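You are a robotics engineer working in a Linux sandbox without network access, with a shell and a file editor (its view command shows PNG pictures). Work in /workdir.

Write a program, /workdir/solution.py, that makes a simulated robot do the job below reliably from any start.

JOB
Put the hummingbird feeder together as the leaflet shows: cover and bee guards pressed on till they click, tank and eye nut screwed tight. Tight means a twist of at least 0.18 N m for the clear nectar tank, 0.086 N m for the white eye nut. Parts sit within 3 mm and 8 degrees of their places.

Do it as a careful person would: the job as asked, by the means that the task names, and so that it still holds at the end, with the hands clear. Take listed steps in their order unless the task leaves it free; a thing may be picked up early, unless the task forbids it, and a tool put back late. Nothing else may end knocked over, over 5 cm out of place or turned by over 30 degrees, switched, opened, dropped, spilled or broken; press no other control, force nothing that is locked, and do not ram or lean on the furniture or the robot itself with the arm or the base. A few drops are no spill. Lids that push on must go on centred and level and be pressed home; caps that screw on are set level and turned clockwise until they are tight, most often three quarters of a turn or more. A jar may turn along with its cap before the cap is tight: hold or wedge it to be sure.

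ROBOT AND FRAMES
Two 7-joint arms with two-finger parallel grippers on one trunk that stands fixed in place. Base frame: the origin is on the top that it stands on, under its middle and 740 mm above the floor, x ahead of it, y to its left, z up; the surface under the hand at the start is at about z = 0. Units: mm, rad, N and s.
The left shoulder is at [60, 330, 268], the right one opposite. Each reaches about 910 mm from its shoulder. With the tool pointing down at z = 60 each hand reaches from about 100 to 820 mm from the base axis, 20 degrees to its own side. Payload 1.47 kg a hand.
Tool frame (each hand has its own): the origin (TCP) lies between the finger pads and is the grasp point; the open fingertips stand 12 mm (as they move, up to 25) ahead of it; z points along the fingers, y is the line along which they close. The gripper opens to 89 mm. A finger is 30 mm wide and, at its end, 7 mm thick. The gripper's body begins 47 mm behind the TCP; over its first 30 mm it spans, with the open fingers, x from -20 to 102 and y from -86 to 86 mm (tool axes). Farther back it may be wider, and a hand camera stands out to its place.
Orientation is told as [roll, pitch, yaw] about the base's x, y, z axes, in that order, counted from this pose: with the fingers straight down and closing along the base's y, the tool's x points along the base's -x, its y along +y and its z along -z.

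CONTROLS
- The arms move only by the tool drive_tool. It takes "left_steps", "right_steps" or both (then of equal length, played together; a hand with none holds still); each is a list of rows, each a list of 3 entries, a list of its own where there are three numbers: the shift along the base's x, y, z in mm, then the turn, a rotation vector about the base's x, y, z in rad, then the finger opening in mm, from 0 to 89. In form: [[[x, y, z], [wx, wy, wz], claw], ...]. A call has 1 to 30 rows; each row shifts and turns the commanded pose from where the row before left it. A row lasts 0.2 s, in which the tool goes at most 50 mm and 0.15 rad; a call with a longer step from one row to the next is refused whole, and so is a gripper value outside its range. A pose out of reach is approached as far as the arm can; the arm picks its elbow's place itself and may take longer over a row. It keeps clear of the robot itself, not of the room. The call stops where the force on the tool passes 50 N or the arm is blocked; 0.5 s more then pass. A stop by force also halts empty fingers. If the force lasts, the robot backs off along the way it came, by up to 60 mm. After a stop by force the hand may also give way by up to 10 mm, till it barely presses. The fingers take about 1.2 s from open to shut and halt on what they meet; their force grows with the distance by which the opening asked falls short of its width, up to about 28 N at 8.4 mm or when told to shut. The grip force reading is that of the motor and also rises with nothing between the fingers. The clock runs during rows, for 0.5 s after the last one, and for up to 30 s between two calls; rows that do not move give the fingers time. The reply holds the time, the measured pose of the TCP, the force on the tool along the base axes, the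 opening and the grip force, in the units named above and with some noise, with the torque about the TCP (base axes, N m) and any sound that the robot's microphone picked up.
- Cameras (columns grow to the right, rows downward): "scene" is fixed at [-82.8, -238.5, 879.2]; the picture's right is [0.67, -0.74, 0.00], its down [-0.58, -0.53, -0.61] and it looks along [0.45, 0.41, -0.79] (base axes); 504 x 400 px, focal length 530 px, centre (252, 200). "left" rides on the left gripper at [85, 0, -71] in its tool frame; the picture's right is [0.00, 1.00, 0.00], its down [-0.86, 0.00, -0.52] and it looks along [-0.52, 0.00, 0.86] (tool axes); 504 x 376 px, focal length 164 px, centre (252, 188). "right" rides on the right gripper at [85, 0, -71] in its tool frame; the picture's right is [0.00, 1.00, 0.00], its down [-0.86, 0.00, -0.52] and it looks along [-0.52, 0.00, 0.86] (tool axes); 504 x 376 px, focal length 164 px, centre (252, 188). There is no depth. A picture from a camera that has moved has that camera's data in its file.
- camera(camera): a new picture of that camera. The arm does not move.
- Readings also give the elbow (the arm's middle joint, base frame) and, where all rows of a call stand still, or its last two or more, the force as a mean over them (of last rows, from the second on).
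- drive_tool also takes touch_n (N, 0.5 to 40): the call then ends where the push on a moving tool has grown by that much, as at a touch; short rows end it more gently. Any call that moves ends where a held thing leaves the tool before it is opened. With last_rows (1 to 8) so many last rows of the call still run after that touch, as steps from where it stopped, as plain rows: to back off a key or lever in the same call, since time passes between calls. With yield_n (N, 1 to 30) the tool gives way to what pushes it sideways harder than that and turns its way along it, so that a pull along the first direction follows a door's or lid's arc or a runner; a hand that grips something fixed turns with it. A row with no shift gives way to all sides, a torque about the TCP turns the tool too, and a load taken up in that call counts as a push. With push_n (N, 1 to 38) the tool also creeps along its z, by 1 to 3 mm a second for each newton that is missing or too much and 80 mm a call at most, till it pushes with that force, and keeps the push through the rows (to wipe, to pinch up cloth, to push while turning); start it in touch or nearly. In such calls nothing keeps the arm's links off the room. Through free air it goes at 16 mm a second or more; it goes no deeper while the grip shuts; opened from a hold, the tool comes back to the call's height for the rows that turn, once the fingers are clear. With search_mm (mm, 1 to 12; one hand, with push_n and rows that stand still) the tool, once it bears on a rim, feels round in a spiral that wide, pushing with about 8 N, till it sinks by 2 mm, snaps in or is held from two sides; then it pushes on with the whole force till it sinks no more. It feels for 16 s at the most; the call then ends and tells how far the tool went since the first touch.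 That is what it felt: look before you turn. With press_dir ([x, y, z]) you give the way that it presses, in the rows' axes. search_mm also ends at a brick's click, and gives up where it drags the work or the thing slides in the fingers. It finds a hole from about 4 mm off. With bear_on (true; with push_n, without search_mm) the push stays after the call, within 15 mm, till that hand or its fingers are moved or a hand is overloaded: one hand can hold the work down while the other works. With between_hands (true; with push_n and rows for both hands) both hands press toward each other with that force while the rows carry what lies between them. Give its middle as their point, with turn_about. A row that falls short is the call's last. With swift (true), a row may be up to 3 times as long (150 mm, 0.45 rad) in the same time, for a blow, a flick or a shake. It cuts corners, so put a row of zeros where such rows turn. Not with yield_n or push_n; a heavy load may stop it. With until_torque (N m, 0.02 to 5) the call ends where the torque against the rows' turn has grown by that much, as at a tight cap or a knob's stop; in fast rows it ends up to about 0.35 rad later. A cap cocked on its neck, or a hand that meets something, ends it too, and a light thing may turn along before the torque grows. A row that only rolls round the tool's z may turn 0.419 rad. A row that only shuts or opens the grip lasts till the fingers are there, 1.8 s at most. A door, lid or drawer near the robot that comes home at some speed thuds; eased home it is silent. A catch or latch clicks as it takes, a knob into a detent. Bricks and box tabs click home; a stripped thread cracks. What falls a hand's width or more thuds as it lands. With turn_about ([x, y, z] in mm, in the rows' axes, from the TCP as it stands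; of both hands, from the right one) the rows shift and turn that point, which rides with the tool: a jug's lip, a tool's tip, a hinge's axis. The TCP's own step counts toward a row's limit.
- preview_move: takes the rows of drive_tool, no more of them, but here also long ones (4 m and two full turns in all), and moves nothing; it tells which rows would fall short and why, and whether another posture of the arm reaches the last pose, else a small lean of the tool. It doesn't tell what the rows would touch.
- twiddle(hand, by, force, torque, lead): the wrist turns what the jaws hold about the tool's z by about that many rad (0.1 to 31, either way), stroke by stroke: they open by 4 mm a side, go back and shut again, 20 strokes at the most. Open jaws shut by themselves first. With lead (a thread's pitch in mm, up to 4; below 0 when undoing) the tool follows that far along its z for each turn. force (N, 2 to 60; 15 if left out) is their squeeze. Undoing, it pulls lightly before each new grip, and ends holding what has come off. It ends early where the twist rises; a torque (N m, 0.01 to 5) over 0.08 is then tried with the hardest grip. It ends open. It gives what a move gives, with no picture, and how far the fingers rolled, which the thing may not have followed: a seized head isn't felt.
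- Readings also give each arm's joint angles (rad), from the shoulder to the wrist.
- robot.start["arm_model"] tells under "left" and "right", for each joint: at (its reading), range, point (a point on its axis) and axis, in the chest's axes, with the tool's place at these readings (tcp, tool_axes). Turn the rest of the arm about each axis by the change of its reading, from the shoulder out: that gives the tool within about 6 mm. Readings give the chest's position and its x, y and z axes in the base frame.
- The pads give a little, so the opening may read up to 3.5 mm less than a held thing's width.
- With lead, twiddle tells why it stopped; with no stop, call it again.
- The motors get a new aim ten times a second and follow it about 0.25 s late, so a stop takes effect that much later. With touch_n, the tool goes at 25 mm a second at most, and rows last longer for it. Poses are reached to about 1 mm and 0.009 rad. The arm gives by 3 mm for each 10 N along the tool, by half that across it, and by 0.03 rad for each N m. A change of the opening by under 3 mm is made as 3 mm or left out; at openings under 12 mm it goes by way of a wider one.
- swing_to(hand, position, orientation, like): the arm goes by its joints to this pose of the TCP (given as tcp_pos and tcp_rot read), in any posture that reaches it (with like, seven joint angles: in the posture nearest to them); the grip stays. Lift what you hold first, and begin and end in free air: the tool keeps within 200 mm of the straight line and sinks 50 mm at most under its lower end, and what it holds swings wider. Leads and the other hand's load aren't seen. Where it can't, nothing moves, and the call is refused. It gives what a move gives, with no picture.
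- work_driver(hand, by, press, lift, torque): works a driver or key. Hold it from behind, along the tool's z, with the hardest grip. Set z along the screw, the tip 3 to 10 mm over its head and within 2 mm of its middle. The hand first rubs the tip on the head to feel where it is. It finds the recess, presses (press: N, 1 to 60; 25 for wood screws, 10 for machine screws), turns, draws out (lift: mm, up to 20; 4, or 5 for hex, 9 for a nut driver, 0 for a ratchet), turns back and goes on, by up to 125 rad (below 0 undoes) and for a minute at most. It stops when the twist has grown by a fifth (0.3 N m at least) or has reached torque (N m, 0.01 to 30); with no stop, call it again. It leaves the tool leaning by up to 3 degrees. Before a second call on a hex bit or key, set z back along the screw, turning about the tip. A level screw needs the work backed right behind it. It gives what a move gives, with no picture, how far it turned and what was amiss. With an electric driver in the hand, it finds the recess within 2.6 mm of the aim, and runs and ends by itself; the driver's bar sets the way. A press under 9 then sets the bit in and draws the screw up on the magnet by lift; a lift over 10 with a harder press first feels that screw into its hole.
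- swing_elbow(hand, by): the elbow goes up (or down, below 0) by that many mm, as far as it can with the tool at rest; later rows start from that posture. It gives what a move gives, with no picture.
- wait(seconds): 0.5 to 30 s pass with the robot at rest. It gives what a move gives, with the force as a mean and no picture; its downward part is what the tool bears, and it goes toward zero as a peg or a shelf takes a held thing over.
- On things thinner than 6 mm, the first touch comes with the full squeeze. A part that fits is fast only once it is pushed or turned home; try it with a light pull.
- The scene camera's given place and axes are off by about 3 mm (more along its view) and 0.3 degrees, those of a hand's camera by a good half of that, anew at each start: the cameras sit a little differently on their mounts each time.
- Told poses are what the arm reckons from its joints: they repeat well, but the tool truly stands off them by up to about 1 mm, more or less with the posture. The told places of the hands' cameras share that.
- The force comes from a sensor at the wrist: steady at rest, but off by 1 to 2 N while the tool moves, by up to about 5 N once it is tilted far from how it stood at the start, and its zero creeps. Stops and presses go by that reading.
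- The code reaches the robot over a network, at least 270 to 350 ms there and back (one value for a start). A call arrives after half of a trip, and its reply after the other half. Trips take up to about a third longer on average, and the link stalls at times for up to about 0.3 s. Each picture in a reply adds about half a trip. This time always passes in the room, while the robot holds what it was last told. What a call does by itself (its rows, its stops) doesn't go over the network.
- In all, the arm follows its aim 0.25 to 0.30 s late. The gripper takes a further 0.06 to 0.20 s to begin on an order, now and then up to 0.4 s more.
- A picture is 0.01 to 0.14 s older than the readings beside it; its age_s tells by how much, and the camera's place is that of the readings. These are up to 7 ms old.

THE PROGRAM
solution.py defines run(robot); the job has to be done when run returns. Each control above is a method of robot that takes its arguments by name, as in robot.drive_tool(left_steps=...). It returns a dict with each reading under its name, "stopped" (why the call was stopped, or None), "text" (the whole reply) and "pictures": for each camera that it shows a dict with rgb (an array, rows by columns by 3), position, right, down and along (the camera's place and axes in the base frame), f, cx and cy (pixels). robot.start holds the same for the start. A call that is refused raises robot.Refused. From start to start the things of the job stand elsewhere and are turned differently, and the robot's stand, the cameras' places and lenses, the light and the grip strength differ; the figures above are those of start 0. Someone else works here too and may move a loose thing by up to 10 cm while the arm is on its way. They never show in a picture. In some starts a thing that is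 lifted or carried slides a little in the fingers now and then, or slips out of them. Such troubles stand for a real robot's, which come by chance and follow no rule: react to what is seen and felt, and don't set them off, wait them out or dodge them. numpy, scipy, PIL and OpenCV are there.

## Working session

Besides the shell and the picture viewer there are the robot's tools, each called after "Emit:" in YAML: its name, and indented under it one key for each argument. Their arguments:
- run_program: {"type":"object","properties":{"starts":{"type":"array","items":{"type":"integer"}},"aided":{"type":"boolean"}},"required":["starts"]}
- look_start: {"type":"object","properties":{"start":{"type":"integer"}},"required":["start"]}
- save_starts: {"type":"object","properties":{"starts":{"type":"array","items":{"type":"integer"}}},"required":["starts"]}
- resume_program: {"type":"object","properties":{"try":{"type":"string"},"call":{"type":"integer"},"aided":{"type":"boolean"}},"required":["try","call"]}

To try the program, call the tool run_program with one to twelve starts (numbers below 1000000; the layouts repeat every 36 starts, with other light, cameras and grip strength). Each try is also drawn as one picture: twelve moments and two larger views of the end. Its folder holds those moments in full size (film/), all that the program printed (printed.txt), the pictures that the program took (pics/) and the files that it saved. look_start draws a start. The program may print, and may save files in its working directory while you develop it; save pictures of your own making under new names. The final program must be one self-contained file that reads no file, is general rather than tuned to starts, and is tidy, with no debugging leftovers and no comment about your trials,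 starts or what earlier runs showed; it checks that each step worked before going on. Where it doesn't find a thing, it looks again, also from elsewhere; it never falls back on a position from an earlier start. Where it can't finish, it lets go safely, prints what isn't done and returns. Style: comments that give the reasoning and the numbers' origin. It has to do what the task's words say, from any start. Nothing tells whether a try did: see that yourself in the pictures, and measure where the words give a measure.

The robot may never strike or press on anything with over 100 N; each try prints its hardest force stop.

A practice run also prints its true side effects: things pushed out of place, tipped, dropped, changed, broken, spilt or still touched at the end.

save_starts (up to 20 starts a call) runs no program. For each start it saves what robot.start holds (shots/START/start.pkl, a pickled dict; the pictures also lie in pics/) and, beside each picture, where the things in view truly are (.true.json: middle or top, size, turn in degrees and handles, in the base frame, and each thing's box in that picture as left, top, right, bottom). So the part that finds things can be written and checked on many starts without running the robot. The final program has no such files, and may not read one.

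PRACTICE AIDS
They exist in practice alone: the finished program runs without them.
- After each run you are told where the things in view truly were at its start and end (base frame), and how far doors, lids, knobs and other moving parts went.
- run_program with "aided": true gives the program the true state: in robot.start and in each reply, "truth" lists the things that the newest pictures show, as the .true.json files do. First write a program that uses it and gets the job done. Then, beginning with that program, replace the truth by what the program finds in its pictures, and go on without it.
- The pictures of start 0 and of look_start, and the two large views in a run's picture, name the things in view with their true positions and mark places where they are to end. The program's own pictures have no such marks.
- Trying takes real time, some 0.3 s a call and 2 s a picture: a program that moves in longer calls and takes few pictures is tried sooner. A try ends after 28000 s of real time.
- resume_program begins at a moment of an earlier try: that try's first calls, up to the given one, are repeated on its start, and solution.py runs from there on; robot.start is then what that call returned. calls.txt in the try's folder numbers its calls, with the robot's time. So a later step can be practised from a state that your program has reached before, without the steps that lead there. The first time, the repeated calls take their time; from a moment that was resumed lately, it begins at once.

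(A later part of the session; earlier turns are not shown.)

```bash
cd /workdir && cat src/70_move* src/75_look*
```

```text
# ======================================================================================
# Moving about
# ======================================================================================

class Trouble(Exception):
    """A step has not worked. It may be tried again after a new look."""


class Load:
    """A part in a hand. G: the tool's pose in the part's frame."""

    def __init__(self, hand, kind, G, width):
        self.hand, self.kind, self.G, self.width = hand, kind, G, width
        self.slid = False       # whether it has been seen to move between the pads
        self.weight = 0.0       # the upward force read just before it was lowered to its seat


HIGH = 350.0        # a tool at this height clears the leaflet (265 mm) and the finished feeder


class Mover:
    """Takes the hands from place to place, one at a time while the other waits aside."""

    def __init__(self, robot):
        self.rig, self.scene = Rig(robot), Scene()
        self.load = None            # the Load while a part is held
        self.aside = set()
        self.bumps = 0              # moves that were stopped by a force
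        self.lost = None            # a place where things have to be looked at anew

    def room(self, hand, without=None):
        return Room(self.rig, hand, [t for t in self.scene.things if t is not without], self.scene.leaflet)

    def state(self, hand):
        """The opening that the fingers have or are going to, and the hand's load."""
        load = self.load if self.load is not None and self.load.hand == hand else None
        return max(self.rig.asked[hand], self.rig.opening(hand)), load

    def holds(self):
        """The pads give, so the opening may read 3.5 mm less than the part is wide."""
        return self.rig.opening(self.load.hand) > max(self.load.width - 5, 1.2)

    def move(self, hand, poses, **options):
        """A drive that has to arrive."""
        stopped = self.rig.drive(hand, poses, **options)
        self.check_arrival(hand, poses[-1], stopped)

    def check_arrival(self, hand, goal, stopped):
        if self.state(hand)[1] is not None and not self.holds():
            raise Trouble(f"the {self.load.kind.name} has slipped out")
        if not stopped and 3 < norm((goal - self.rig.tool(hand))[:3, 3]) < 20:
            stopped = self.rig.drive(hand, [goal])      # the arm was sprung by a push when it set out
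        off = inv(goal) @ self.rig.tool(hand)
        if "force" in (stopped or ""):
            self.bumps, self.lost = self.bumps + 1, self.rig.tool(hand)[:3, 3]
        if stopped or norm(off[:3, 3]) > 4 or norm(rotvec(off)) > 0.06:
            raise Trouble(f"the {hand} hand did not arrive ({stopped or 'out of reach'})")

    def rise(self, hand, z):
        T = self.rig.tool(hand)
        if T[2, 3] < z - 2:
            self.rig.drive(hand, [shifted(T, (z - T[2, 3]) * EZ)])

    def elbow_up(self, hand):
        """Brings the arm into the postures that the planning counts on."""
        rig, arm = self.rig, self.rig.arms[hand]

        def is_up():
            q = rig.joints(hand)
            return arm.swivel(*arm.frames(q)[:2]) < 24 * DEG and max(abs(q[2]), abs(q[4])) < 1.7

        if is_up():
            return
        rig.call("swing_elbow", hand=hand, by=400)
        if not is_up():
            # A swing by the joints may sink by 50 mm and stray by 200 mm, so it is made high up.
            self.rise(hand, HIGH + 60)
            T = arm.pose_at(0, 380, HIGH + 60)
            try:
                rig.call("swing_to", hand=hand, position=T[:3, 3].tolist(), like=arm.posture(T).tolist(),
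                         orientation=Rotation.from_matrix(T[:3, :3] @ DOWN).as_euler("xyz").tolist())
            except rig.robot.Refused:
                pass

    def get_ready(self):
        """Lifts both hands and turns their last joints away from the ends of their range."""
        for hand in HANDS:
            self.rise(hand, HIGH)
            arm = self.rig.arms[hand]
            at = arm.polar(self.rig.tool(hand), self.rig.joints(hand))
            self.rig.drive(hand, [arm.pose_at(*at[:3], np.clip(at[3], -1.8, 1.8))])
            self.elbow_up(hand)

    def step_aside(self, hand):
        """Parks a hand high up, as far from the other arm as the railing allows."""
        if hand in self.aside:
            return
        arm = self.rig.arms[hand]
        for radius, azimuth in itertools.product((400, 330, 170), (60, 85, 110, 135, 30)):
            T = arm.pose_at(arm.side * azimuth * DEG, radius, HIGH)
            if self.room(hand).allows(T, *self.state(hand)) and self.follow_route(hand, T):
                self.aside.add(hand)
                return

    def visit(self, hand, goal, opening=None):
        """Takes a hand to a pose, where empty fingers get that opening; False if there is no way."""
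        self.step_aside(other(hand))
        self.aside.discard(hand)
        return self.follow_route(hand, goal, opening if self.state(hand)[1] is None else None)

    def can_look_from(self, room, hand, T):
        """Empty fingers are opened wide for a picture."""
        opening, load = self.state(hand)
        return room.allows(T, 89.0 if load is None else opening, load)

    def travel(self, hand, goal):
        if not self.visit(hand, goal):
            raise Trouble(f"there is no free way for the {hand} hand")

    def follow_route(self, hand, goal, opening=None):
        """Takes the first free way that the robot's own preview passes; False if there is none."""
        rig = self.rig
        routes = self.room(hand).routes(rig.tool(hand), rig.joints(hand), goal, *self.state(hand))
        for legs in itertools.islice(routes, 6):
            legs = [leg[1:] or leg for leg in legs]
            rows = rig.rows(hand, [T for leg in legs for T in leg[::-3][::-1]], np.inf, np.inf)
            if len(rows) > 1 and not rig.in_reach(hand, rows):
                continue
            rows, at = [], None
            for leg in legs:        # a still row at each corner keeps the arm from cutting it
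                rows += rig.still(hand, int(at is not None)) + rig.rows(hand, leg, start=at)
                at = leg[-1]
            if opening not in (None, rig.asked[hand]):
                rig.asked[hand] = opening
                rows += rig.still(hand, 1)
            self.check_arrival(hand, goal, rig.play(hand, rows))
            if goal[2, 3] > 100:
                self.elbow_up(hand)
            return True
        return False


# ======================================================================================
# Looking
# ======================================================================================

# Azimuth from the shoulder (degrees, toward the arm's own side), radius and outward lean. The
# upright views cover the table up to the arm's foot, the leaning ones all that it can reach.
SURVEY = ((55, 380, 0), (55, 540, 0.5), (5, 540, 0.5), (5, 380, 0), (-45, 380, 0), (-45, 540, 0.5))
TABLE_MIDDLE = np.array([350.0, 0, 0])


class Watcher(Mover):
    """Takes the hand cameras to where they see what is needed."""

    def __init__(self, robot):
        super().__init__(robot)
        self.feeder = None          # the covered basin, once the cover is on
        self.calibrated = set()

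    def picture(self, hand):
        picture = self.rig.picture(hand)
        load = self.state(hand)[1]
        if load is not None:
            picture.own.append((load.kind.mesh, picture.tool @ inv(load.G)))
        return picture

    def follow_load(self, pictures):
        """Sees whether the part has slid or pivoted between the pads, and follows it if so."""
        load, kind = self.load, self.load.kind
        views, X = [p.in_hand() for p in pictures[-2:]], inv(load.G)
        stays = fit(kind, X, views, (0.3, 0.3, 0.5, 0.01, 0.01, 0.01), (1.5,))[1]
        Y, found = fit(kind, X, views, (2, 0.3, 5, 0.01, 0.15, 0.02), (8, 5, 3, 2, 1.5))
        # Along the line of sight the fit is unsure, so only what moves in the picture counts.
        moved = np.linalg.norm(views[0].project(apply(Y, kind.cloud)) - views[0].project(apply(X, kind.cloud)), axis=1).mean()
        self.note("held", kind.name, apply(Y, kind.middle) - apply(X, kind.middle),
                  rotvec(Y @ inv(X)) / DEG, "moved", moved, "found", stays, found)
        if moved > 3 and found > max(0.5, stays + 0.2):
            self.note("SLIP")
            load.G, load.slid = inv(Y), True
            for picture in pictures:
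                picture.own[1] = (kind.mesh, picture.tool @ Y)

    def note(self, *words):
        pass

    def find_leaflet(self):
        rig, shots = self.rig, self.rig.robot.start["pictures"]
        pictures = [Picture(shots[h], rig.shapes(), rig.tool(h), rig.opening(h), rig.mounts[h]) for h in HANDS]
        self.scene.leaflet = find_leaflet(pictures + [Picture(shots["scene"], rig.shapes())])

    def survey(self, turn=0.0):
        """Looks the whole table over with both hands, then closer wherever a patch is in doubt."""
        scene, pictures = self.scene, []
        for hand in HANDS:
            arm = self.rig.arms[hand]
            for azimuth, radius, lean in SURVEY:
                for z, less in itertools.product((300, HIGH), (0, 70, 140)):
                    T = arm.pose_at(arm.side * azimuth * DEG + turn, radius - less, z, 0, 0, -lean)
                    if self.can_look_from(self.room(hand), hand, T):
                        if self.visit(hand, T, 89.0):
                            pictures.append(self.picture(hand))
                        break
        if scene.leaflet is None:
            scene.leaflet = find_leaflet(pictures)
        scene.chart_table(pictures)
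        scene.update(pictures, TABLE_MIDDLE, 900)
        for colour, near in list(scene.hints):
            if any(kind.colour == colour for kind in scene.missing()):
                self.look_round(near)

    def viewpoints(self, hand, near, clear, like=None):
        """Pairs of tool poses from which the camera sees a place from two sides, the TCP at least
        `clear` away from it. The first is nearly over it. The second has it between the fingers,
        if possible with the tool turned like the pose given."""
        room, arm, load = self.room(hand), self.rig.arms[hand], self.state(hand)[1]
        azimuth = heading(near - arm.shoulder)
        turns = [arm.pose_at(azimuth, 0, 0, roll, 0, lean)[:3, :3]
                 for lean in (0, -0.4, 0.4, -0.8, 0.8) for roll in (0, 1.5, -1.5, 2.6, -2.6)]
        ways = [] if like is None else [(more, like[:3, :3]) for more in (0, 25, 60)]
        for more, R in ways + list(itertools.product((0, 60, 130, 230), turns)):
            T = backed(pose(near, R), clear + more)
            flat = rot(align(R[:, 2], -EZ)) @ R
            offsets = [(-85, 0), (-60, 60), (-60, -60), (0, 75), (0, -75)]
            if load is not None and load.kind.radius > 35:     # a wide load hides what is under it
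                T, offsets = shifted(T, flat @ (-95, 0, 0)), [(0, 70), (0, -70)]
            if self.can_look_from(room, hand, T):
                for x, y in offsets:
                    U = shifted(T, flat @ (x, y, 0))
                    if self.can_look_from(room, hand, U):
                        yield U, T
                        break

    def look(self, hand, near, size, clear, like=None, past=()):
        """Two or more close pictures that show a place of that size; past: things that may hide it."""
        pictures, others = [], [t for t in self.scene.things if t not in past]
        for pair in itertools.islice(self.viewpoints(hand, near, clear, like), 6):
            pictures += [self.picture(hand) for T in pair if self.visit(hand, T, 89.0)]
            if len(self.scene.views(near + 0.5 * size * PROBES, pictures, others)) > 1:
                if self.state(hand)[1] is not None:
                    self.follow_load(pictures)
                return pictures
        raise Trouble(f"the {hand} hand can't get a view")

    def look_round(self, near):
        """Brings what is known round a place up to date, with whichever hand gets there."""
        clear = 240 if TANK in self.scene.missing() else 130      # it may stand there, 175 mm tall
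        for hand in sorted(HANDS, key=lambda h: abs(norm(near - self.rig.arms[h].shoulder) - 520)):
            try:
                self.scene.update(self.look(hand, near * (1, 1, 0) + 10 * EZ, 20, clear), near, 220)
                return
            except Trouble:
                continue

    def inspect(self, hand, thing, like=None):
        """Measures a loose thing from close by; False if it is no longer there."""
        top = apply(thing.X, thing.kind.hull)[:, 2].max()
        clear = max(top - thing.middle[2] + 55, 1.3 * thing.kind.radius)
        pictures = self.look(hand, thing.middle, thing.kind.radius, clear, like, [thing])
        self.scene.update(pictures, thing.middle, 180, thing)
        return thing in self.scene.things

    def calibrate(self, hand, thing):
        """A camera sits up to 3 mm off its told place. That error turns with the hand while the
        basin stays, so pictures from all round it tell the two apart."""
        arm, pictures = self.rig.arms[hand], []
        near = thing.middle
        top = max(apply(t.X, t.kind.hull)[:, 2].max() for t in self.feeder_parts() + [thing])
        for roll, back in ((-2.4, 0), (-1.2, 75), (0, 0), (1.2, 75), (2.4, 0)):
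            for z in top + np.array([80, 130, 200]):
                T = pose((near[0], near[1], z), arm.pose_at(heading(near - arm.shoulder), 0, 0, roll)[:3, :3])
                T = T @ pose((-back, 0, 0))
                if self.room(hand).allows(T, 89):
                    if self.visit(hand, T, 89.0):
                        pictures.append(self.picture(hand))
                    break
        others = [t for t in self.scene.things if t is not thing]
        mount, X = self.rig.mounts[hand], upright(thing.X, COVER_SEAT * (thing.kind is BOWL))
        for reaches in ((8, 6, 4), (3, 2, 1.5)):
            X, found = fit(thing.kind, X, pictures, (5, 5, 0.3, 0.002, 0.002, 0.1), reaches, None, others, mount)
        self.note("mount", hand, mount * (1, 1, 1, 1000, 1000, 1000), found, len(pictures), X)
        if len(pictures) < 3 or found < 0.6:
            mount[:] = 0
            raise Trouble(f"the {hand} camera could not be calibrated")
        self.calibrated.add(hand)

    def feeder_parts(self):
        return [t for t in self.scene.things if t.seat is not None or t is self.feeder]

    def set_feeder(self, X):
        self.feeder.X = X
        for thing in self.scene.things:
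            if thing.seat is not None:
                thing.X = X @ thing.seat

    def landmark(self):
        """The part by which the feeder is found: the cover, till the hat hides it."""
        return next((t for t in self.feeder_parts() if t.kind is HAT), self.feeder)

    def measure_feeder(self, pictures):
        """Finds the feeder again, since pushing drags it. Gives whether it was found."""
        scene, parts, mark = self.scene, self.feeder_parts(), self.landmark()
        others = [t for t in scene.things if t is not mark and (t not in parts or mark is self.feeder)]
        spread = (4, 4, 1.0, 0.003, 0.003, 0.1) if mark is self.feeder else (4, 4, 2, 0.03, 0.03, 0.001)
        X, found = fit(mark.kind, mark.X, pictures, spread, others=others)
        self.note("feeder", mark.kind.name, X, found)
        if found < 0.65:
            near = mark.middle
            guesses = [turned(mark.X, a * EZ, near) for a in np.arange(-45, 45, 6 if mark.kind.fold else 90) * DEG * bool(mark.kind.fold)]
            loose = [t for t in others if t not in parts]
            for _, Y in match(mark.kind, guesses, near, 120, scene.masks(mark.kind, near, pictures, loose))[:3]:
                shift = Y @ inv(mark.X)
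                moved = [Thing(t.kind, shift @ t.X) for t in others if t in parts]
                Y, better = fit(mark.kind, Y, pictures, spread, others=loose + moved)
                if better > found:
                    X, found = Y, better
            self.note("feeder again", X, found)
        if found < 0.5:
            return False
        if mark is self.feeder:
            self.set_feeder(upright(X, COVER_SEAT))
        else:       # what matters then is the stem, which the hat's hub is round
            hub = (0, 0, 30)
            self.set_feeder(shifted(self.feeder.X, (apply(X, hub) - apply(mark.X, hub)) * (1, 1, 0)))
        return True
```

```bash
cd /workdir && sed -n 1,280p src/80_job*
```

```text
# ======================================================================================
# The job
# ======================================================================================

class Step:
    """One picture of the leaflet. seats: the part's poses on the cover. entry, lean: see Seat.
    proud: a part that first bears higher than this over its seat has missed the hole.
    press: the most (N) that it is pressed with in the grip to make it click.
    torque (N m), pitch: how tight it has to be screwed, and on what thread."""

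    def __init__(self, kind, seats, entry, proud=3.5, lean=25 * DEG, press=0, torque=0.0, pitch=0.0):
        self.kind, self.seats, self.entry, self.proud, self.lean = kind, seats, entry, proud, lean
        self.press, self.torque, self.pitch = press, torque, pitch


def four_seats(radius, z):
    return [spin(EZ, k * PI / 2) @ pose((radius, 0, z)) for k in range(4)]


# Heights are those at which the parts come to rest. Both threads are 9 mm long.
STEPS = [Step(COVER, [np.eye(4)], 10, 6, press=48),
         Step(PERCH, four_seats(SOCKET_AT, DECK), 13, lean=32 * DEG),
         Step(FLOWER, four_seats(TUBE_AT, DECK), 20),
         Step(GUARD, four_seats(TUBE_AT, DECK + 11.2), 9, press=30),
         Step(TANK, [pose(DECK * EZ)], 20, 12.5, torque=0.18, pitch=4.0),
         Step(HAT, [pose((DECK + TANK_TOP - 14) * EZ)], 61),
         Step(MOAT, [pose((DECK + TANK_TOP + 16) * EZ)], 33),
         Step(NUT, [pose((DECK + TANK_TOP + 38) * EZ)], 12, 12.5, torque=0.086, pitch=1.5)]
THREAD = 9.0

# The finished feeder's outline from above, perches included.
FOOTPRINT = np.concatenate([COVER.cloud] + [apply(S, PERCH.cloud) for S in STEPS[1].seats])[:, :2]
FOOTPRINT = FOOTPRINT[np.linalg.norm(FOOTPRINT, axis=1) > 64]
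FOOTPRINT = FOOTPRINT[np.unique(np.round(FOOTPRINT / 3), axis=0, return_index=True)[1]]


def beside_feeder(thing, X):
    """How far, seen from above, a thing lies from the finished feeder with its cover at X."""
    cloud = apply(inv(X) @ thing.X, thing.kind.cloud)[:, :2]
    cloud = cloud[np.linalg.norm(cloud, axis=1) < 150]
    return float(np.linalg.norm(cloud[:, None] - FOOTPRINT, axis=2).min()) if len(cloud) else FAR


class Builder(Watcher):
    """Puts the feeder together."""

    def __init__(self, robot):
        super().__init__(robot)
        self.barred = []        # tool poses at which a grip has failed
        self.yaw = 0.0          # that the cover is to get
        self.tries = 0          # since the last part was fitted
        self.doubts = []        # what is fitted but not as it should be

    # ---- What to do next -------------------------------------------------------------

    def base(self):
        """The basin, with or without its cover."""
        return self.feeder or self.find(BASIN)[0]

    def cover_pose(self):
        if self.feeder is not None:
            return self.feeder.X
        return pose(self.base().X[:3, 3] + COVER_SEAT * EZ, rot(EZ * self.yaw))

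    def find(self, kind):
        """The loose parts of a kind, the best seen first; looks the table over if none is known."""
        for turn in (0.0, 0.35, -0.35):
            if self.scene.loose(kind):
                break
            self.survey(turn)
        if not self.scene.loose(kind):
            raise Trouble(f"no {kind.name} is to be found")
        return sorted(self.scene.loose(kind), key=lambda t: -t.rating)

    def free_seats(self, step):
        if step.kind is COVER:
            return [] if self.feeder else step.seats
        taken = [t.seat for t in self.feeder_parts() if t.kind is step.kind]
        return [S for S in step.seats if all(norm((S - T)[:3, 3]) > 10 for T in taken)]

    def seats(self, step):
        X = self.cover_pose()
        return [Seat(step.kind, X @ S, step.entry, step.lean, step.torque > 0) for S in self.free_seats(step)]

    def strain(self, hand, points):
        """By how much places lie outside the ring in which an arm works most freely."""
        radius = np.linalg.norm((points - self.rig.arms[hand].shoulder)[..., :2], axis=-1)
        return np.maximum(np.abs(radius - 450) - 100, 0)

    def fitters(self):
        """The hand that reaches the feeder best, and the other if it does nearly as well."""
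        strains = {hand: self.strain(hand, self.base().middle) for hand in HANDS}
        hands = sorted(HANDS, key=strains.get)
        return hands[:1 + int(strains[hands[1]] < strains[hands[0]] + 50)]

    def spots(self, kind, hand, count=3):
        """Free places on the table that this hand reaches, as does a hand that reaches the feeder."""
        scene, feeder = self.scene, self.base().middle
        x, y = (a.ravel() for a in np.meshgrid(np.arange(100, 800, 20.0), np.arange(-800, 800, 20.0)))
        places = np.c_[x, y, 0 * x]
        size = kind.radius if kind is not TANK else 30
        free = np.linalg.norm(places - feeder * (1, 1, 0), axis=1) - 130
        for thing in scene.things:
            free = np.minimum(free, box_distances(thing.kind.box, apply(inv(thing.X), places))[0])

        for foot in [arm.shoulder * (1, 1, 0) for arm in self.rig.arms.values()] + [np.zeros(3)]:
            free = np.minimum(free, np.linalg.norm(places - foot, axis=1) - 200)
        strain = self.strain(hand, places) + self.strain(self.fitters()[0], places)
        cost = np.maximum(size + 90 - free, 0) + 0.5 * strain + 0.05 * np.linalg.norm(places - feeder, axis=1)
        out = []
        for k in np.argsort(cost):
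            if len(out) == count:
                break
            if (free[k] > size + 15 and scene.on_table(places[k], size + 70)
                    and all(norm(places[k] - p) > 70 for p in out)):
                out.append(places[k])
        return out

    def plan(self, thing, goals_for, hands=HANDS):
        """The cheapest plan of either hand; goals_for(hand) gives the goals."""
        best = None
        for hand in hands:
            goals = goals_for(hand)
            plan = goals and Planner(self.room(hand, thing), hand, thing.kind).plan(thing.X, goals, self.barred)
            if plan:
                plan.cost += 0.2 * (hand in self.aside) + 0.3 * (hand not in self.calibrated)
                best = plan if best is None or plan.cost < best.cost else best
        return best

    def plan_aside(self, thing, hands=HANDS):
        """A plan to a free place, lying as it is best fitted from, or else a step toward that."""
        kind = thing.kind
        now = kind.lie_of(thing.X)[0]
        lies = sorted(range(len(kind.lies)), key=lambda k: (k > 0, k == now, -kind.lies[k] @ kind.lies[0]))
        for k in lies:
            plan = self.plan(thing, lambda h: [Spot(kind, kind.lies[k], xy) for xy in self.spots(kind, h)], hands)
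            if plan:
                return plan
        return None

    def plan_for(self, thing, step):
        """Straight to a seat, unless that is awkward and setting the part down first is not."""
        direct = step and self.plan(thing, lambda hand: self.seats(step), self.fitters())
        if direct and direct.cost < 3 + self.tries:
            return direct
        aside = self.plan_aside(thing)
        return aside if not direct or (aside and aside.cost + 1 < direct.cost) else direct

    # ---- Taking and letting go -------------------------------------------------------

    def fetch(self, kind, step, among=None):
        """Takes a part of that kind, for the step's seats if it can be, else for a free place."""
        thing, looked = None, None
        for _ in range(8):
            things = [thing] if thing in self.scene.things else among or self.find(kind)
            if kind.count > 1:      # those nearest to the feeder would be in the way later
                things = sorted(things, key=lambda t: norm(t.middle - self.base().middle))
            plans = ((t, self.plan_for(t, step)) for t in things[:kind.count])
            thing, plan = next(((t, p) for t, p in plans if p), (things[0], None))
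            self.note("plan", kind.name, thing.X, plan)
            if plan is None:
                if thing.range < CLOSE and looked is not None:
                    break
                self.look_round(thing.middle)
                looked = (None, thing.middle)
            elif isinstance(plan.goal, Seat) and plan.hand not in self.calibrated:
                self.calibrate(plan.hand, self.base())
            elif looked is not None and looked[0] == plan.hand and norm(looked[1] - thing.middle) < 25:
                self.take(thing, plan)
                return plan
            else:
                looked = (plan.hand, thing.middle)
                if not self.inspect(plan.hand, thing, plan.pick) and among:
                    return None
        raise Trouble(f"there is no way to take the {kind.name}")

    def stand_off(self, kind, G, width):
        """How far back along its fingers the hand is free of a part that it holds at G."""
        nearest = apply(inv(G), kind.hull)[:, 2].min()
        return float(np.clip(tip_z(open_for(width)) - nearest + 6, 12, 45))

    def take(self, thing, plan):
        rig, hand, kind = self.rig, plan.hand, thing.kind
        rig.fingers(hand, open_for(plan.width))
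        before = backed(plan.pick, self.stand_off(kind, plan.G, plan.width))
        if not self.visit(hand, before) or not rig.in_reach(hand, rig.rows(hand, [plan.pick])):
            self.barred.append(plan.pick)
            raise Trouble(f"the {hand} hand can't get at the {kind.name}")
        rig.settle_at(hand, before)
        thing.range = np.inf        # from here on it may have been disturbed
        stopped = rig.drive(hand, [plan.pick], mm=4, touch_n=5)
        if not stopped:
            rig.settle_at(hand, plan.pick, 0.6)
            rig.fingers(hand, 0)
        if stopped or not -4 < rig.opening(hand) - plan.width < 2:
            self.barred.append(plan.pick)
            rig.fingers(hand, open_for(plan.width))
            rig.drive(hand, [before])
            raise Trouble(f"the grip on the {kind.name} failed")
        # The pads centre the part and square it up; what is left of the hand's error stays.
        off = (inv(plan.pick) @ rig.tool(hand))[:3, 3]
        self.load = Load(hand, kind, plan.G @ pose(off * (1, 0, 1)), plan.width)
        self.scene.things.remove(thing)
        self.move(hand, [shifted(rig.tool(hand), 30 * EZ)], mm=15)

    def let_go(self):
        """Opens the fingers a little and draws them back; gives the part as it was left."""
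        rig, load, self.load = self.rig, self.load, None
        thing = Thing(load.kind, rig.tool(load.hand) @ inv(load.G))
        self.scene.things.append(thing)
        rig.fingers(load.hand, open_for(load.width))
        back = backed(rig.tool(load.hand), self.stand_off(load.kind, load.G, load.width))
        rig.drive(load.hand, [back], mm=15)
        return thing

    def lower(self, T, below, force):
        """Sinks till it bears with that force, at most so far below pose T."""
        rig, hand = self.rig, self.load.hand
        at = rig.tool(hand)
        stopped = rig.drive(hand, [shifted(at, (T[2, 3] - below - at[2, 3]) * EZ)], mm=1.5, touch_n=force)
        if stopped and "force on the tool changed" not in stopped:
            raise Trouble(f"setting the {self.load.kind.name} down was stopped ({stopped})")

    def bring_over(self, T, height):
        above = shifted(T, height * EZ)
        self.travel(self.load.hand, above)
        self.rig.settle_at(self.load.hand, above)

    def rest_for(self, goals, like):
        """The best pose for the load at one of the goals; of equals, the one most like a pose."""
        load = self.load
        planner = Planner(self.room(load.hand), load.hand, load.kind, 0.0)
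        rests = [planner.best_rest(goal, load.G, load.width, like=like) + (goal,) for goal in goals]
        cost, rest, goal = min(rests, key=lambda r: r[0], default=(np.inf, None, None))
        return rest, goal

    def put_down(self, plan=None):
        load, kind = self.load, self.load.kind
        for _ in range(3):
            if plan is None:
                d = kind.lies[max(range(len(kind.lies)), key=lambda k: (k == 0) - Spot(kind, kind.lies[k], (0, 0)).lean(load.G))]
                rest, goal = self.rest_for([Spot(kind, d, xy) for xy in self.spots(kind, load.hand, 6)], None)
            else:
                rest, goal, plan = plan.rest, plan.goal, None
            if rest is None:
                break
            near, T = apply(rest, kind.middle), rest @ load.G
            pictures = self.look(load.hand, near * (1, 1, 0), 20, T[2, 3] + 60, T)
            self.scene.update(pictures, near, 150)
            rest, goal = self.rest_for([goal], rest)
            if rest is not None and self.room(load.hand).gap(rest, kind.box) > 5:
                drop = apply(rest, kind.hull)[:, 2].min()
                self.bring_over(rest @ load.G, 10)
                self.lower(rest @ load.G, 0 if drop > 0.2 else 5, 3)
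                return self.let_go()
        raise Trouble(f"there is no place for the {kind.name}")

    # ---- Fitting ---------------------------------------------------------------------

    def measure_base(self, hand, like, height):
        """Looks at the feeder from that TCP height, and follows it if it has been moved."""
        for _ in range(3):
            base = self.base()
            mark = self.landmark() or base
            near = mark.middle
            pictures = self.look(hand, near, mark.kind.radius, height - near[2], like, self.feeder_parts() + [base])
            if self.feeder is None:
                self.scene.update(pictures, near, 200, base)
                found = bool(self.scene.loose(BASIN))
            else:
                found = self.measure_feeder(pictures)
            if found and norm((self.base().middle - near)[:2]) < 25:
                return pictures
        raise Trouble("the feeder is not to be found")

    def fit_on(self, step, plan):
        """Takes the load to its seat and makes it fast; where it won't go in, puts it down."""
        rig, load, hand, rest = self.rig, self.load, plan.hand, plan.rest
```

```bash
cd /workdir && sed -n 280,540p src/80_job*
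```

```text
        rig, load, hand, rest = self.rig, self.load, plan.hand, plan.rest
        for _ in range(3):
            before, T = self.cover_pose(), rest @ load.G
            self.measure_base(hand, T, T[2, 3] + step.entry + 35)
            rest, seat = self.rest_for(self.seats(step), self.cover_pose() @ inv(before) @ rest)
            if rest is None or (load.slid and step.torque):
                break
            T = rest @ load.G
            self.bring_over(T, step.entry + 6)
            rig.sounds.clear()
            load.weight = rig.read(hand, "contact_force")[2]
            entered = self.slide_in(step, T) or self.caught()
            if entered and (not step.torque or self.screw(step)):
                self.press(hand, step.press)
                thing = self.let_go()
                if step.kind is GUARD and not self.clicked():
                    self.press_on_top(hand, thing)
                if step.press and not self.clicked():
                    raise Trouble(f"the {step.kind.name} did not click")
                self.check_seat(hand, step, thing, inv(self.cover_pose()) @ rest)
                return
            self.rise(hand, T[2, 3] + step.entry + 10)
            if load.slid:
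                break
        self.put_down()

    def slide_in(self, step, T):
        """Lowers the load into its seat, feeling for the hole if it bears on the rim."""
        rig, hand = self.rig, self.load.hand

        def is_in():
            return rig.tool(hand)[2, 3] - T[2, 3] <= step.proud or self.clicked()

        self.lower(T, 8, 7)
        self.note("touch", step.kind.name, (rig.tool(hand) - T)[:3, 3])
        if not is_in():
            rig.stand(hand, 3, push_n=9, search_mm=3, press_dir=[0, 0, -1])
            if not is_in():     # it may have found the hole and be jammed in it
                rig.drive(hand, [shifted(rig.tool(hand), 4 * EZ)])
                self.lower(T, 8, 7)
            self.note("after search", (rig.tool(hand) - T)[:3, 3])
        return is_in()

    def caught(self):
        """Pulls lightly: a load that has caught brings the feeder's weight (1.8 N and more) with
        it, and is then set down again."""
        rig, load = self.rig, self.load
        rig.play(load.hand, rig.slide(load.hand, 7 * EZ, 3) + rig.still(load.hand, 3))
        extra = load.weight - rig.read(load.hand, "contact_force")[2]
        self.note("pull", extra)
        if extra > 0.9:
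            rig.play(load.hand, rig.slide(load.hand, -6 * EZ, 4))
        return extra > 0.9

    def clicked(self):
        return any("snap" in sound or "click" in sound for sound in self.rig.sounds)

    def hold_back(self, hand, start):
        """Under load the arm creeps outward and would drag the feeder; this shift undoes that.
        The arm gives by 0.15 mm for each newton across the tool."""
        off = start - self.rig.tool(hand)[:3, 3] + 0.15 * self.rig.read(hand, "contact_force")
        return np.clip(off, -2, 2) * (1, 1, 0)

    def press(self, hand, most):
        """Pushes harder and harder till the click is heard. Past the 38 N that push_n goes to,
        each mm that the arm is told to sink adds 2.2 N."""
        rig, start = self.rig, self.rig.tool(hand)[:3, 3]
        for push in (15, 22, 30, 38, 42, 45, 48):
            if self.clicked() or push > most:
                break
            back = self.hold_back(hand, start)
            if push <= 38:
                rig.play(hand, rig.slide(hand, back, 5), push_n=push, press_dir=[0, 0, -1])
            else:
                sink = np.clip((push - rig.read(hand, "contact_force")[2]) / 2.2, 0, 2.5)
                rig.play(hand, rig.slide(hand, back - sink * EZ, 2) + rig.still(hand, 2))
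            self.note("press", push, rig.tool(hand)[:3, 3] - start, rig.read(hand, "contact_force"), rig.sounds)

    def press_on_top(self, hand, guard):
        """The pads can't push as hard as the shut fingertips can."""
        rig, at = self.rig, self.rig.tool(hand)
        top = apply(guard.X, (0, 0, 15.6))
        T = turned(at, align(at[:3, 2], -EZ), at[:3, 3])
        T[:3, 3] = top + (tip_z(0) + 12) * EZ
        self.rise(hand, T[2, 3])
        rig.fingers(hand, 0)
        rig.drive(hand, [T])
        rig.settle_at(hand, T)
        rig.drive(hand, [shifted(T, -20 * EZ)], mm=1.5, touch_n=3)
        self.press(hand, 48)
        rig.play(hand, rig.slide(hand, 35 * EZ, 4))

    def roll(self, hand):
        return self.rig.arms[hand].polar(self.rig.tool(hand), self.rig.joints(hand))[3]

    def turn(self, hand, angle, row, shift=np.zeros(3), **options):
        """Turns the tool clockwise in rows of that many rad; gives the reason if it was stopped."""
        count = math.ceil(abs(angle) / row)
        rows = [[(shift / count).tolist(), [0, 0, -angle / count], 0]] * count
        return self.rig.play(hand, rows, **options)

    def screw(self, step):
        """Turns the load clockwise, stroke by stroke, till it has 1.5 times the twist asked for.
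        False: it has not caught the thread, or was cocked and has been turned back."""
        rig, hand = self.rig, self.load.hand
        start, zeros = rig.tool(hand)[:3, 3], [rig.twist(hand)]
        length = 2 * PI * THREAD / step.pitch
        total, best, push = 0.0, 0.0, 90 * step.torque
        slow = 0        # how many more short turns are made before it is taken to run freely again
        for _ in range(70):
            if self.roll(hand) < -2.1 - 0.5 * bool(slow) or not self.holds():
                if len(zeros) == 1 and not (self.holds() and self.caught()):
                    return False
                zeros.append(self.regrip(start - min(total / length, 1) * THREAD * EZ))
            before = self.roll(hand)
            if slow:
                # The feeder is held by its friction on the table: about 16 mm times the push.
                self.turn(hand, 0.06, 0.015, self.hold_back(hand, start), push_n=min(push, 36))
                slow, push = slow - 1, push + 2
            elif self.turn(hand, before + 2.5, 0.2, push_n=7, until_torque=0.6 * step.torque):
                slow = 7        # with so light a push the feeder turns along before harm is done
            total += before - self.roll(hand)
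            twist = rig.twist(hand) - np.mean(zeros[-4:])
            self.note("twist", twist, total, slow, rig.tool(hand)[:3, 3], rig.read(hand, "contact_force"))
            slow = max(slow, 3 * (twist > 0.6 * step.torque))
            if slow and total < 2.0:
                self.turn(hand, -total - 0.3, 0.1)
                return False
            best = max(best, twist)
            if best > 1.5 * step.torque or push > 60 or total > 1.6 * length:
                break
        if best < 1.1 * step.torque:
            self.doubts.append(f"the {step.kind.name} is not tight ({best:.2f} N m)")
        return True

    def regrip(self, place):
        """Lets go, winds the wrist back and grips again there; gives the torque sensor's zero."""
        rig, load, hand = self.rig, self.load, self.load.hand
        at, angle = rig.tool(hand), PI if load.kind.fold else 1.45 * PI
        at = turned(at, align(at[:3, 2], -EZ), at[:3, 3])
        again = pose(place, rot(angle * EZ) @ at[:3, :3])
        # The fingers have to clear the nut's eye, and the palm the tank's stem.
        rig.asked[hand] = open_for(max(load.width, 29))
        up = [shifted(turned(at, a * EZ, at[:3, 3]), 8 * EZ) for a in (0, angle / 2, angle)]
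        rig.play(hand, rig.still(hand, 1) + rig.rows(hand, up[:1])
                 + rig.rows(hand, up[1:], rad=0.4, start=up[0]) + rig.rows(hand, [again], start=up[-1]))
        rig.settle_at(hand, again, 1.0)
        zero = rig.twist(hand)
        rig.fingers(hand, 0)
        if not self.holds():
            raise Trouble(f"the {load.kind.name} has come off its thread")
        return zero

    def check_seat(self, hand, step, thing, place):
        """Looks whether the part is in its seat; if not, it is looked for like a fallen one."""
        scene, kind = self.scene, step.kind
        if kind is COVER:
            scene.things.remove(self.base())
            thing.kind, thing.X, self.feeder = BOWL, upright(thing.X, COVER_SEAT), thing
        else:
            thing.seat, thing.X = place, self.feeder.X @ place
        top = max(apply(t.X, t.kind.hull)[:, 2].max() for t in self.feeder_parts())
        pictures = self.measure_base(hand, self.rig.tool(hand), top + 55)
        if kind is not COVER:
            others = [t for t in scene.things if t is not thing]
            X, found = fit(kind, thing.X, pictures, (2, 2, 4, 0.1, 0.1, 0.2), (4, 2, 1.5), others=others)
            overlap = match(kind, [thing.X], thing.middle, 2, scene.masks(kind, thing.middle, pictures, others))[0][0]
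            self.note("seated", kind.name, (X - thing.X)[:3, 3], kind.turn_between(X, thing.X) / DEG, found, overlap)
            if found < 0.5 and overlap < 0.3 and not (step.press or step.torque):
                scene.things.remove(thing)
                self.lost = thing.middle
                raise Trouble(f"the {kind.name} is not in its seat")
        self.tries, self.barred = 0, []

    def make_room(self):
        """Turns the cover so that the feeder keeps clear of all else, and moves the parts that
        would still end up under it."""
        for _ in range(6):
            base = self.base()
            things = [t for t in self.scene.things if t is not base and t.kind is not COVER]

            def gaps(yaw):
                X = pose(base.X[:3, 3], rot(EZ * yaw))
                return np.array([beside_feeder(t, X) for t in things])

            weights = np.array([1 if t.kind in PARTS else 3 for t in things])
            self.yaw = min(np.arange(0, 90, 5) * DEG, key=lambda yaw: weights @ np.maximum(25 - gaps(yaw), 0) ** 2)
            close = [t for t, gap in zip(things, gaps(self.yaw)) if gap < 10 and t.kind in PARTS]
            if not close:
                return
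            plan = self.fetch(close[0].kind, None, close[:1])
            if plan:
                self.put_down(plan)

    def advance(self, step):
        """One try at bringing one part of the step nearer to its seat."""
        if TANK in self.scene.missing():        # standing, it is tall enough to be in the arms' way
            self.find(TANK)
        if step.kind is COVER:
            self.make_room()
        plan = self.fetch(step.kind, step)
        if isinstance(plan.goal, Seat):
            self.fit_on(step, plan)
        else:
            self.put_down(plan)

    def recover(self):
        """After trouble: looks where a part has fallen, and frees the hands."""
        rig, load = self.rig, self.load
        if load is not None:
            place = rig.tool(load.hand)[:3, 3]
            if not self.holds():
                self.load, self.lost = None, place
            self.rise(load.hand, place[2] + 30)
        if self.lost is not None:
            near, self.lost = self.lost, None
            self.look_round(near)
        if self.load is not None:
            self.put_down()

    def finish(self):
        """Sets down what is still held, right where it is if need be, and parks both hands."""
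        rig, load = self.rig, self.load
        if load is not None:
            at = rig.tool(load.hand)
            rig.drive(load.hand, [shifted(at, -at[2, 3] * EZ)], mm=5, touch_n=3)
            self.let_go()
        for hand in HANDS:
            try:
                self.step_aside(hand)
            except Trouble as trouble:
                print(f"Trouble: {trouble}.")

    def next_step(self):
        return next((step for step in STEPS if self.free_seats(step)), None)

    def prepare(self):
        self.find_leaflet()
        self.get_ready()
        self.survey()

    def build(self):
        while self.next_step() and self.tries < 8 and self.bumps < 3:
            self.tries += 1
            try:
                self.recover()
                self.advance(self.next_step())
            except Trouble as trouble:
                print(f"Trouble: {trouble}.")
        self.finish()
```

```bash
cd /workdir && cat src/45_scene*
```

```text
# ======================================================================================
# What lies where
# ======================================================================================

ON_TABLE = (5, 5, 1.0, 0.01, 0.01, 0.3)     # how far a lying thing may be off its guessed pose
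ANY_WAY = (5, 5, 5, 0.3, 0.3, 0.3)          # the same for one that is propped up on another
BELIEVED, CLEAR = 0.3, 0.5                  # ratings: it is there; its pose is beyond doubt
CLOSE = 280.0                               # a camera this near tells how a small part lies
PROBES = np.array([(1, 0, 0), (-1, 0, 0), (0, 1, 0), (0, -1, 0), (0, 0, 0.5)])
ALL_WAYS = [unit(d) for d in itertools.product((-1, 0, 1), repeat=3) if any(d)]


class Chart:
    """A square of the table seen from above; each place is taken mostly from the nearest picture."""

    def __init__(self, pictures, leaflet, centre, half, cell, z=10.0):
        self.pictures, self.cell = pictures, cell
        ticks = np.arange(-half, half, cell)
        x, y = np.meshgrid(centre[0] + ticks, centre[1] + ticks)
        self.places = np.stack([x, y, np.full(x.shape, z)], -1)
        self.pixels = [p.project(self.places).astype(np.float32) for p in pictures]
        self.weights = [sample(p.open_view(leaflet), uv)
                        * (500 / np.linalg.norm(self.places - p.eye, axis=-1)) ** 4
                        for p, uv in zip(pictures, self.pixels)]

    def of(self, image):
        """The chart of image(picture). Where no picture is within about a metre it fades to 0."""
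        return (sum(sample(image(p), uv) * w for p, uv, w in zip(self.pictures, self.pixels, self.weights))
                / np.maximum(sum(self.weights), 0.1))

    def patches(self, mask):
        """The connected patches of a mask, each as the places that it covers."""
        count, labels = cv2.connectedComponents(mask.astype(np.uint8))
        places, labels = self.places[labels > 0], labels[labels > 0]
        return [places[labels == k] for k in range(1, count)]


class Scene:
    """The things on the table, kept up to date from the pictures."""

    def __init__(self):
        self.things, self.leaflet = [], None
        self.log = []
        self.outline = None         # of the table, as far as it has been seen
        self.hints = []             # (colour, place) of patches that no thing accounts for

    def loose(self, kind):
        return [t for t in self.things if t.kind is kind and t.seat is None]

    def missing(self):
        have = [t.kind for t in self.things]
        have += [BASIN, COVER] * have.count(BOWL)
        return [kind for kind in KINDS if have.count(kind) < kind.count]

    def chart_table(self, pictures):
        """The table is the largest grey patch, with all that it encloses."""
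        chart = Chart(pictures, self.leaflet, (350, 0), 1000, 8.0)
        grey = (chart.of(lambda p: p.share("table")) > 0.8).astype(np.uint8)
        patches = chart.patches(cv2.morphologyEx(grey, cv2.MORPH_OPEN, np.ones((7, 7), np.uint8)))
        if patches:
            self.outline = cv2.convexHull(max(patches, key=len)[:, :2].astype(np.float32))

    def on_table(self, place, margin):
        """Whether a place is that far from the table's edge and from the leaflet."""
        if self.outline is None or cv2.pointPolygonTest(self.outline, tuple(map(float, place[:2])), True) < margin:
            return False
        if self.leaflet is not None:
            x, y, _ = apply(inv(self.leaflet), place)
            if x > 15 - margin and abs(y) < 205 + margin:
                return False
        return True

    def views(self, points, pictures, others):
        """The nearest pictures in which most of the points are in plain sight."""
        out, middle = [], points.mean(0)
        for picture in sorted(pictures, key=lambda p: norm(p.eye - middle)):
            if len(out) == 3 or (len(out) == 2 and norm(picture.eye - middle) > 1.5 * norm(out[0].eye - middle)):
                break
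            seen = sample(picture.open_view(self.leaflet), picture.project(points)[None])[0] > 0.5
            for t in others:
                if (t.middle[2] > middle[2] + 15
                        and segment_distances(picture.eye, middle, t.middle[None])[0] < t.kind.radius):
                    seen &= picture.depth(t.kind.mesh, t.X, points - picture.eye) > 0.9
            if seen.mean() > 0.5:
                out.append(picture)
        return out

    def masks(self, kind, near, pictures, others):
        """Each picture with the pixels that show neither the robot nor another known thing."""
        out = []
        for picture in pictures:
            mask = picture.open_view(self.leaflet)
            for t in others:
                if norm(t.middle - near) < t.kind.radius + kind.radius + 60:
                    shown = 1 if t.kind.colour == kind.colour else picture.share(t.kind.colour)
                    mask = mask * (1 - picture.silhouette([t], 0) * shown)
            out.append((picture, mask))
        return out

    def rate(self, kind, X, pictures, others, spread=ON_TABLE):
        """Fits a pose and rates it, 0 to 1, by its overlap with its colour and the edges found."""
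        X, found = fit(kind, X, pictures, spread, (3, 2, 1.5), others=others)
        thing = Thing(kind, X)
        masks = self.masks(kind, thing.middle, pictures, others)
        overlap = match(kind, [X], thing.middle, 0, masks)[0][0]
        thing.rating = found * overlap
        thing.range = min(norm(p.eye - thing.middle) for p in pictures)
        thing.marks = (round(overlap, 2), round(found, 2), len(pictures))
        return thing

    def best_of(self, kind, guesses, near, reach, pictures, others, spread=ON_TABLE):
        """Fits the few guesses that match best and differ from each other; gives their ratings."""
        ranked = match(kind, guesses, near, reach, self.masks(kind, near, pictures, others))
        tried = []
        for score, X in ranked:
            if len(tried) == 4 or score < max(0.25, 0.8 * ranked[0][0]):
                break
            if all(kind.turn_between(X, Y) > 0.4 for Y in tried):
                tried.append(X)
        return [self.rate(kind, X, pictures, others, spread) for X in tried]

    def identify(self, kind, near, reach, pictures, others):
        """The thing of that kind that explains the pictures best within reach of a point."""
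        guesses = guesses_for(kind, near)
        near = apply(guesses[-1], kind.middle)
        views = self.views(near + 0.5 * kind.radius * PROBES, pictures, others)
        if not views:
            return None
        found = self.best_of(kind, guesses, near, reach, views, others)
        if (kind.radius < 35 and len(views) > 1 and norm(views[0].eye - near) < CLOSE
                and all(t.rating < CLEAR for t in found)):
            found += self.propped_up(kind, near, reach, views, others)
        return max(found, key=lambda t: t.rating, default=None)

    def standing_tank(self, near, pictures):
        """A standing tank is so tall that its patch on the chart lies far from its foot, which is
        where charts at several heights agree. It stands on the table or 5 mm higher, in the block."""
        charts = [Chart(pictures, self.leaflet, near, 200, 4.0, z) for z in (40, 75, 110)]
        white = np.min([chart.of(lambda p: p.share("white")) for chart in charts], 0)
        x, y, _ = charts[0].places.reshape(-1, 3)[cv2.blur(white, (9, 9)).argmax()]
        X = pose((x, y, 3))
        near = apply(X, TANK.middle)
        views = self.views(near + 0.5 * TANK.radius * PROBES, pictures, self.things)
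        return self.best_of(TANK, [X], near, 20, views, self.things, (5, 5, 3, 0.02, 0.02, 0.01)) if views else []

    def stand_tank(self):
        """Its foot is hard to see, so the height of a standing tank is taken from what it is on."""
        for tank in self.loose(TANK):
            if tank.X[2, 2] > 0.99 and tank.X[2, 3] < 10:
                held = any(norm((t.middle - tank.middle)[:2]) < 20 for t in self.loose(BLOCK))
                tank.X = shifted(tank.X, (5 * held - tank.X[2, 3]) * EZ)

    def propped_up(self, kind, near, reach, views, others):
        """Tries all ways of lying, at the height where the views' patches of colour coincide."""
        best, masks = (0.0, near), self.masks(kind, near, views, others)
        images = [p.share(kind.colour) * mask for p, mask in masks]
        for z in np.arange(6, 60, 3.0):
            chart = Chart(views, self.leaflet, near, kind.radius + 15, 1.5, z)
            both = np.min([sample(image, uv) for image, uv in zip(images, chart.pixels)], 0)
            if both.sum() > best[0]:
                best = (both.sum(), np.tensordot(both, chart.places, 2) / both.sum())
        if best[0] < 20:
            return []
        guesses = [shifted(X, best[1] - apply(X, kind.middle))
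                   for X in guesses_for(kind, near, kind.lies + ALL_WAYS)]
        found = self.best_of(kind, guesses, best[1], min(reach, 10), views, others, ANY_WAY)
        for thing in found:
            thing.rating -= 0.05        # more freedom fits a little better in any case
        return found

    def confirm(self, thing, pictures, anew=False):
        """Measures a known thing again if the pictures are good enough; forgets it if it is gone."""
        kind, others = thing.kind, [t for t in self.things if t is not thing]
        views = self.views(thing.middle + 0.5 * kind.radius * PROBES, pictures, others)
        if not views:
            return
        distance = norm(views[0].eye - thing.middle)
        masks = self.masks(kind, thing.middle, views, others)
        if not anew and (len(views) < 2 or distance > 0.8 * thing.range):
            if distance > 450 or match(kind, [thing.X], thing.middle, 3, masks)[0][0] > 0.25:
                return
        lying = kind.lie_of(thing.X)[1] < 0.1
        found = [self.rate(kind, thing.X, views, others, ON_TABLE if lying else ANY_WAY)]
        if thing.range > CLOSE or found[0].rating < max(CLEAR, 0.85 * thing.rating):
            found.append(self.identify(kind, thing.middle, 10, views, others))
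        best = max((t for t in found if t is not None), key=lambda t: t.rating)
        if best.rating < BELIEVED:
            self.things.remove(thing)
        else:
            thing.X, thing.rating, thing.range = best.X, best.rating, best.range
            thing.marks = best.marks

    def seeds(self, colour, chart):
        """(Middle, radius) of the patches of a colour that no known thing accounts for."""
        known = [t for t in self.things if t.kind.colour == colour or "wood" == colour
                 or (t.kind.colour, colour) == ("wood", "white")]
        mask = chart.of(lambda p: p.share(colour) * (1 - p.silhouette(known, 2))) > 0.35
        mask = cv2.morphologyEx(mask.astype(np.uint8), cv2.MORPH_CLOSE, np.ones((3, 3), np.uint8))
        least = 0.3 * min(kind.radius for kind in KINDS if kind.colour == colour)
        seeds = [(patch.mean(0), chart.cell * math.sqrt(len(patch) / PI)) for patch in chart.patches(mask)]
        return [(near, size) for near, size in seeds if least < size < 130 and self.on_table(near, 12)]

    def search(self, colour, chart):
        """Adds the things that the patches of one colour show; gives how many."""
        found, before = [], len(self.things)
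        for near, size in self.seeds(colour, chart):
            self.hints.append((colour, near))
            found += [self.identify(kind, near, 6 + size, chart.pictures, self.things) for kind in KINDS
                      if kind.colour == colour and 0.2 * kind.radius < size < 2 * kind.radius + 3]
            if colour in ("white", "wood") and size > 12 and TANK in self.missing():
                found += self.standing_tank(near, chart.pictures)
        found = [t for t in found if t is not None]
        self.log += found

        def belief(thing):      # one too many of a kind needs better proof
            return thing.rating - 0.2 * (thing.kind not in self.missing())

        while found and belief(max(found, key=belief)) > BELIEVED:
            best = max(found, key=belief)
            self.things.append(best)
            found = [t for t in found if norm((t.middle - best.middle)[:2])
                     > 0.5 * (t.kind.radius + best.kind.radius)]
        return len(self.things) - before

    def update(self, pictures, centre, half, target=None):
        """Checks the loose things round a place against the pictures and looks for new ones."""
        for thing in sorted(self.things, key=lambda t: t is not target):
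            if (thing.seat is None and thing.kind is not BOWL
                    and norm((thing.middle - centre)[:2]) < half + thing.kind.radius):
                self.confirm(thing, pictures, thing is target)
        chart = Chart(pictures, self.leaflet, centre, half, 1.5 if half < 300 else 3.0)
        for _ in range(3):      # things that touch make one patch and come to light in turn
            self.hints = []
            if not sum([self.search(c, chart) for c in ("wood", "red", "white", "green", "yellow")]):
                break
        self.stand_tank()
```

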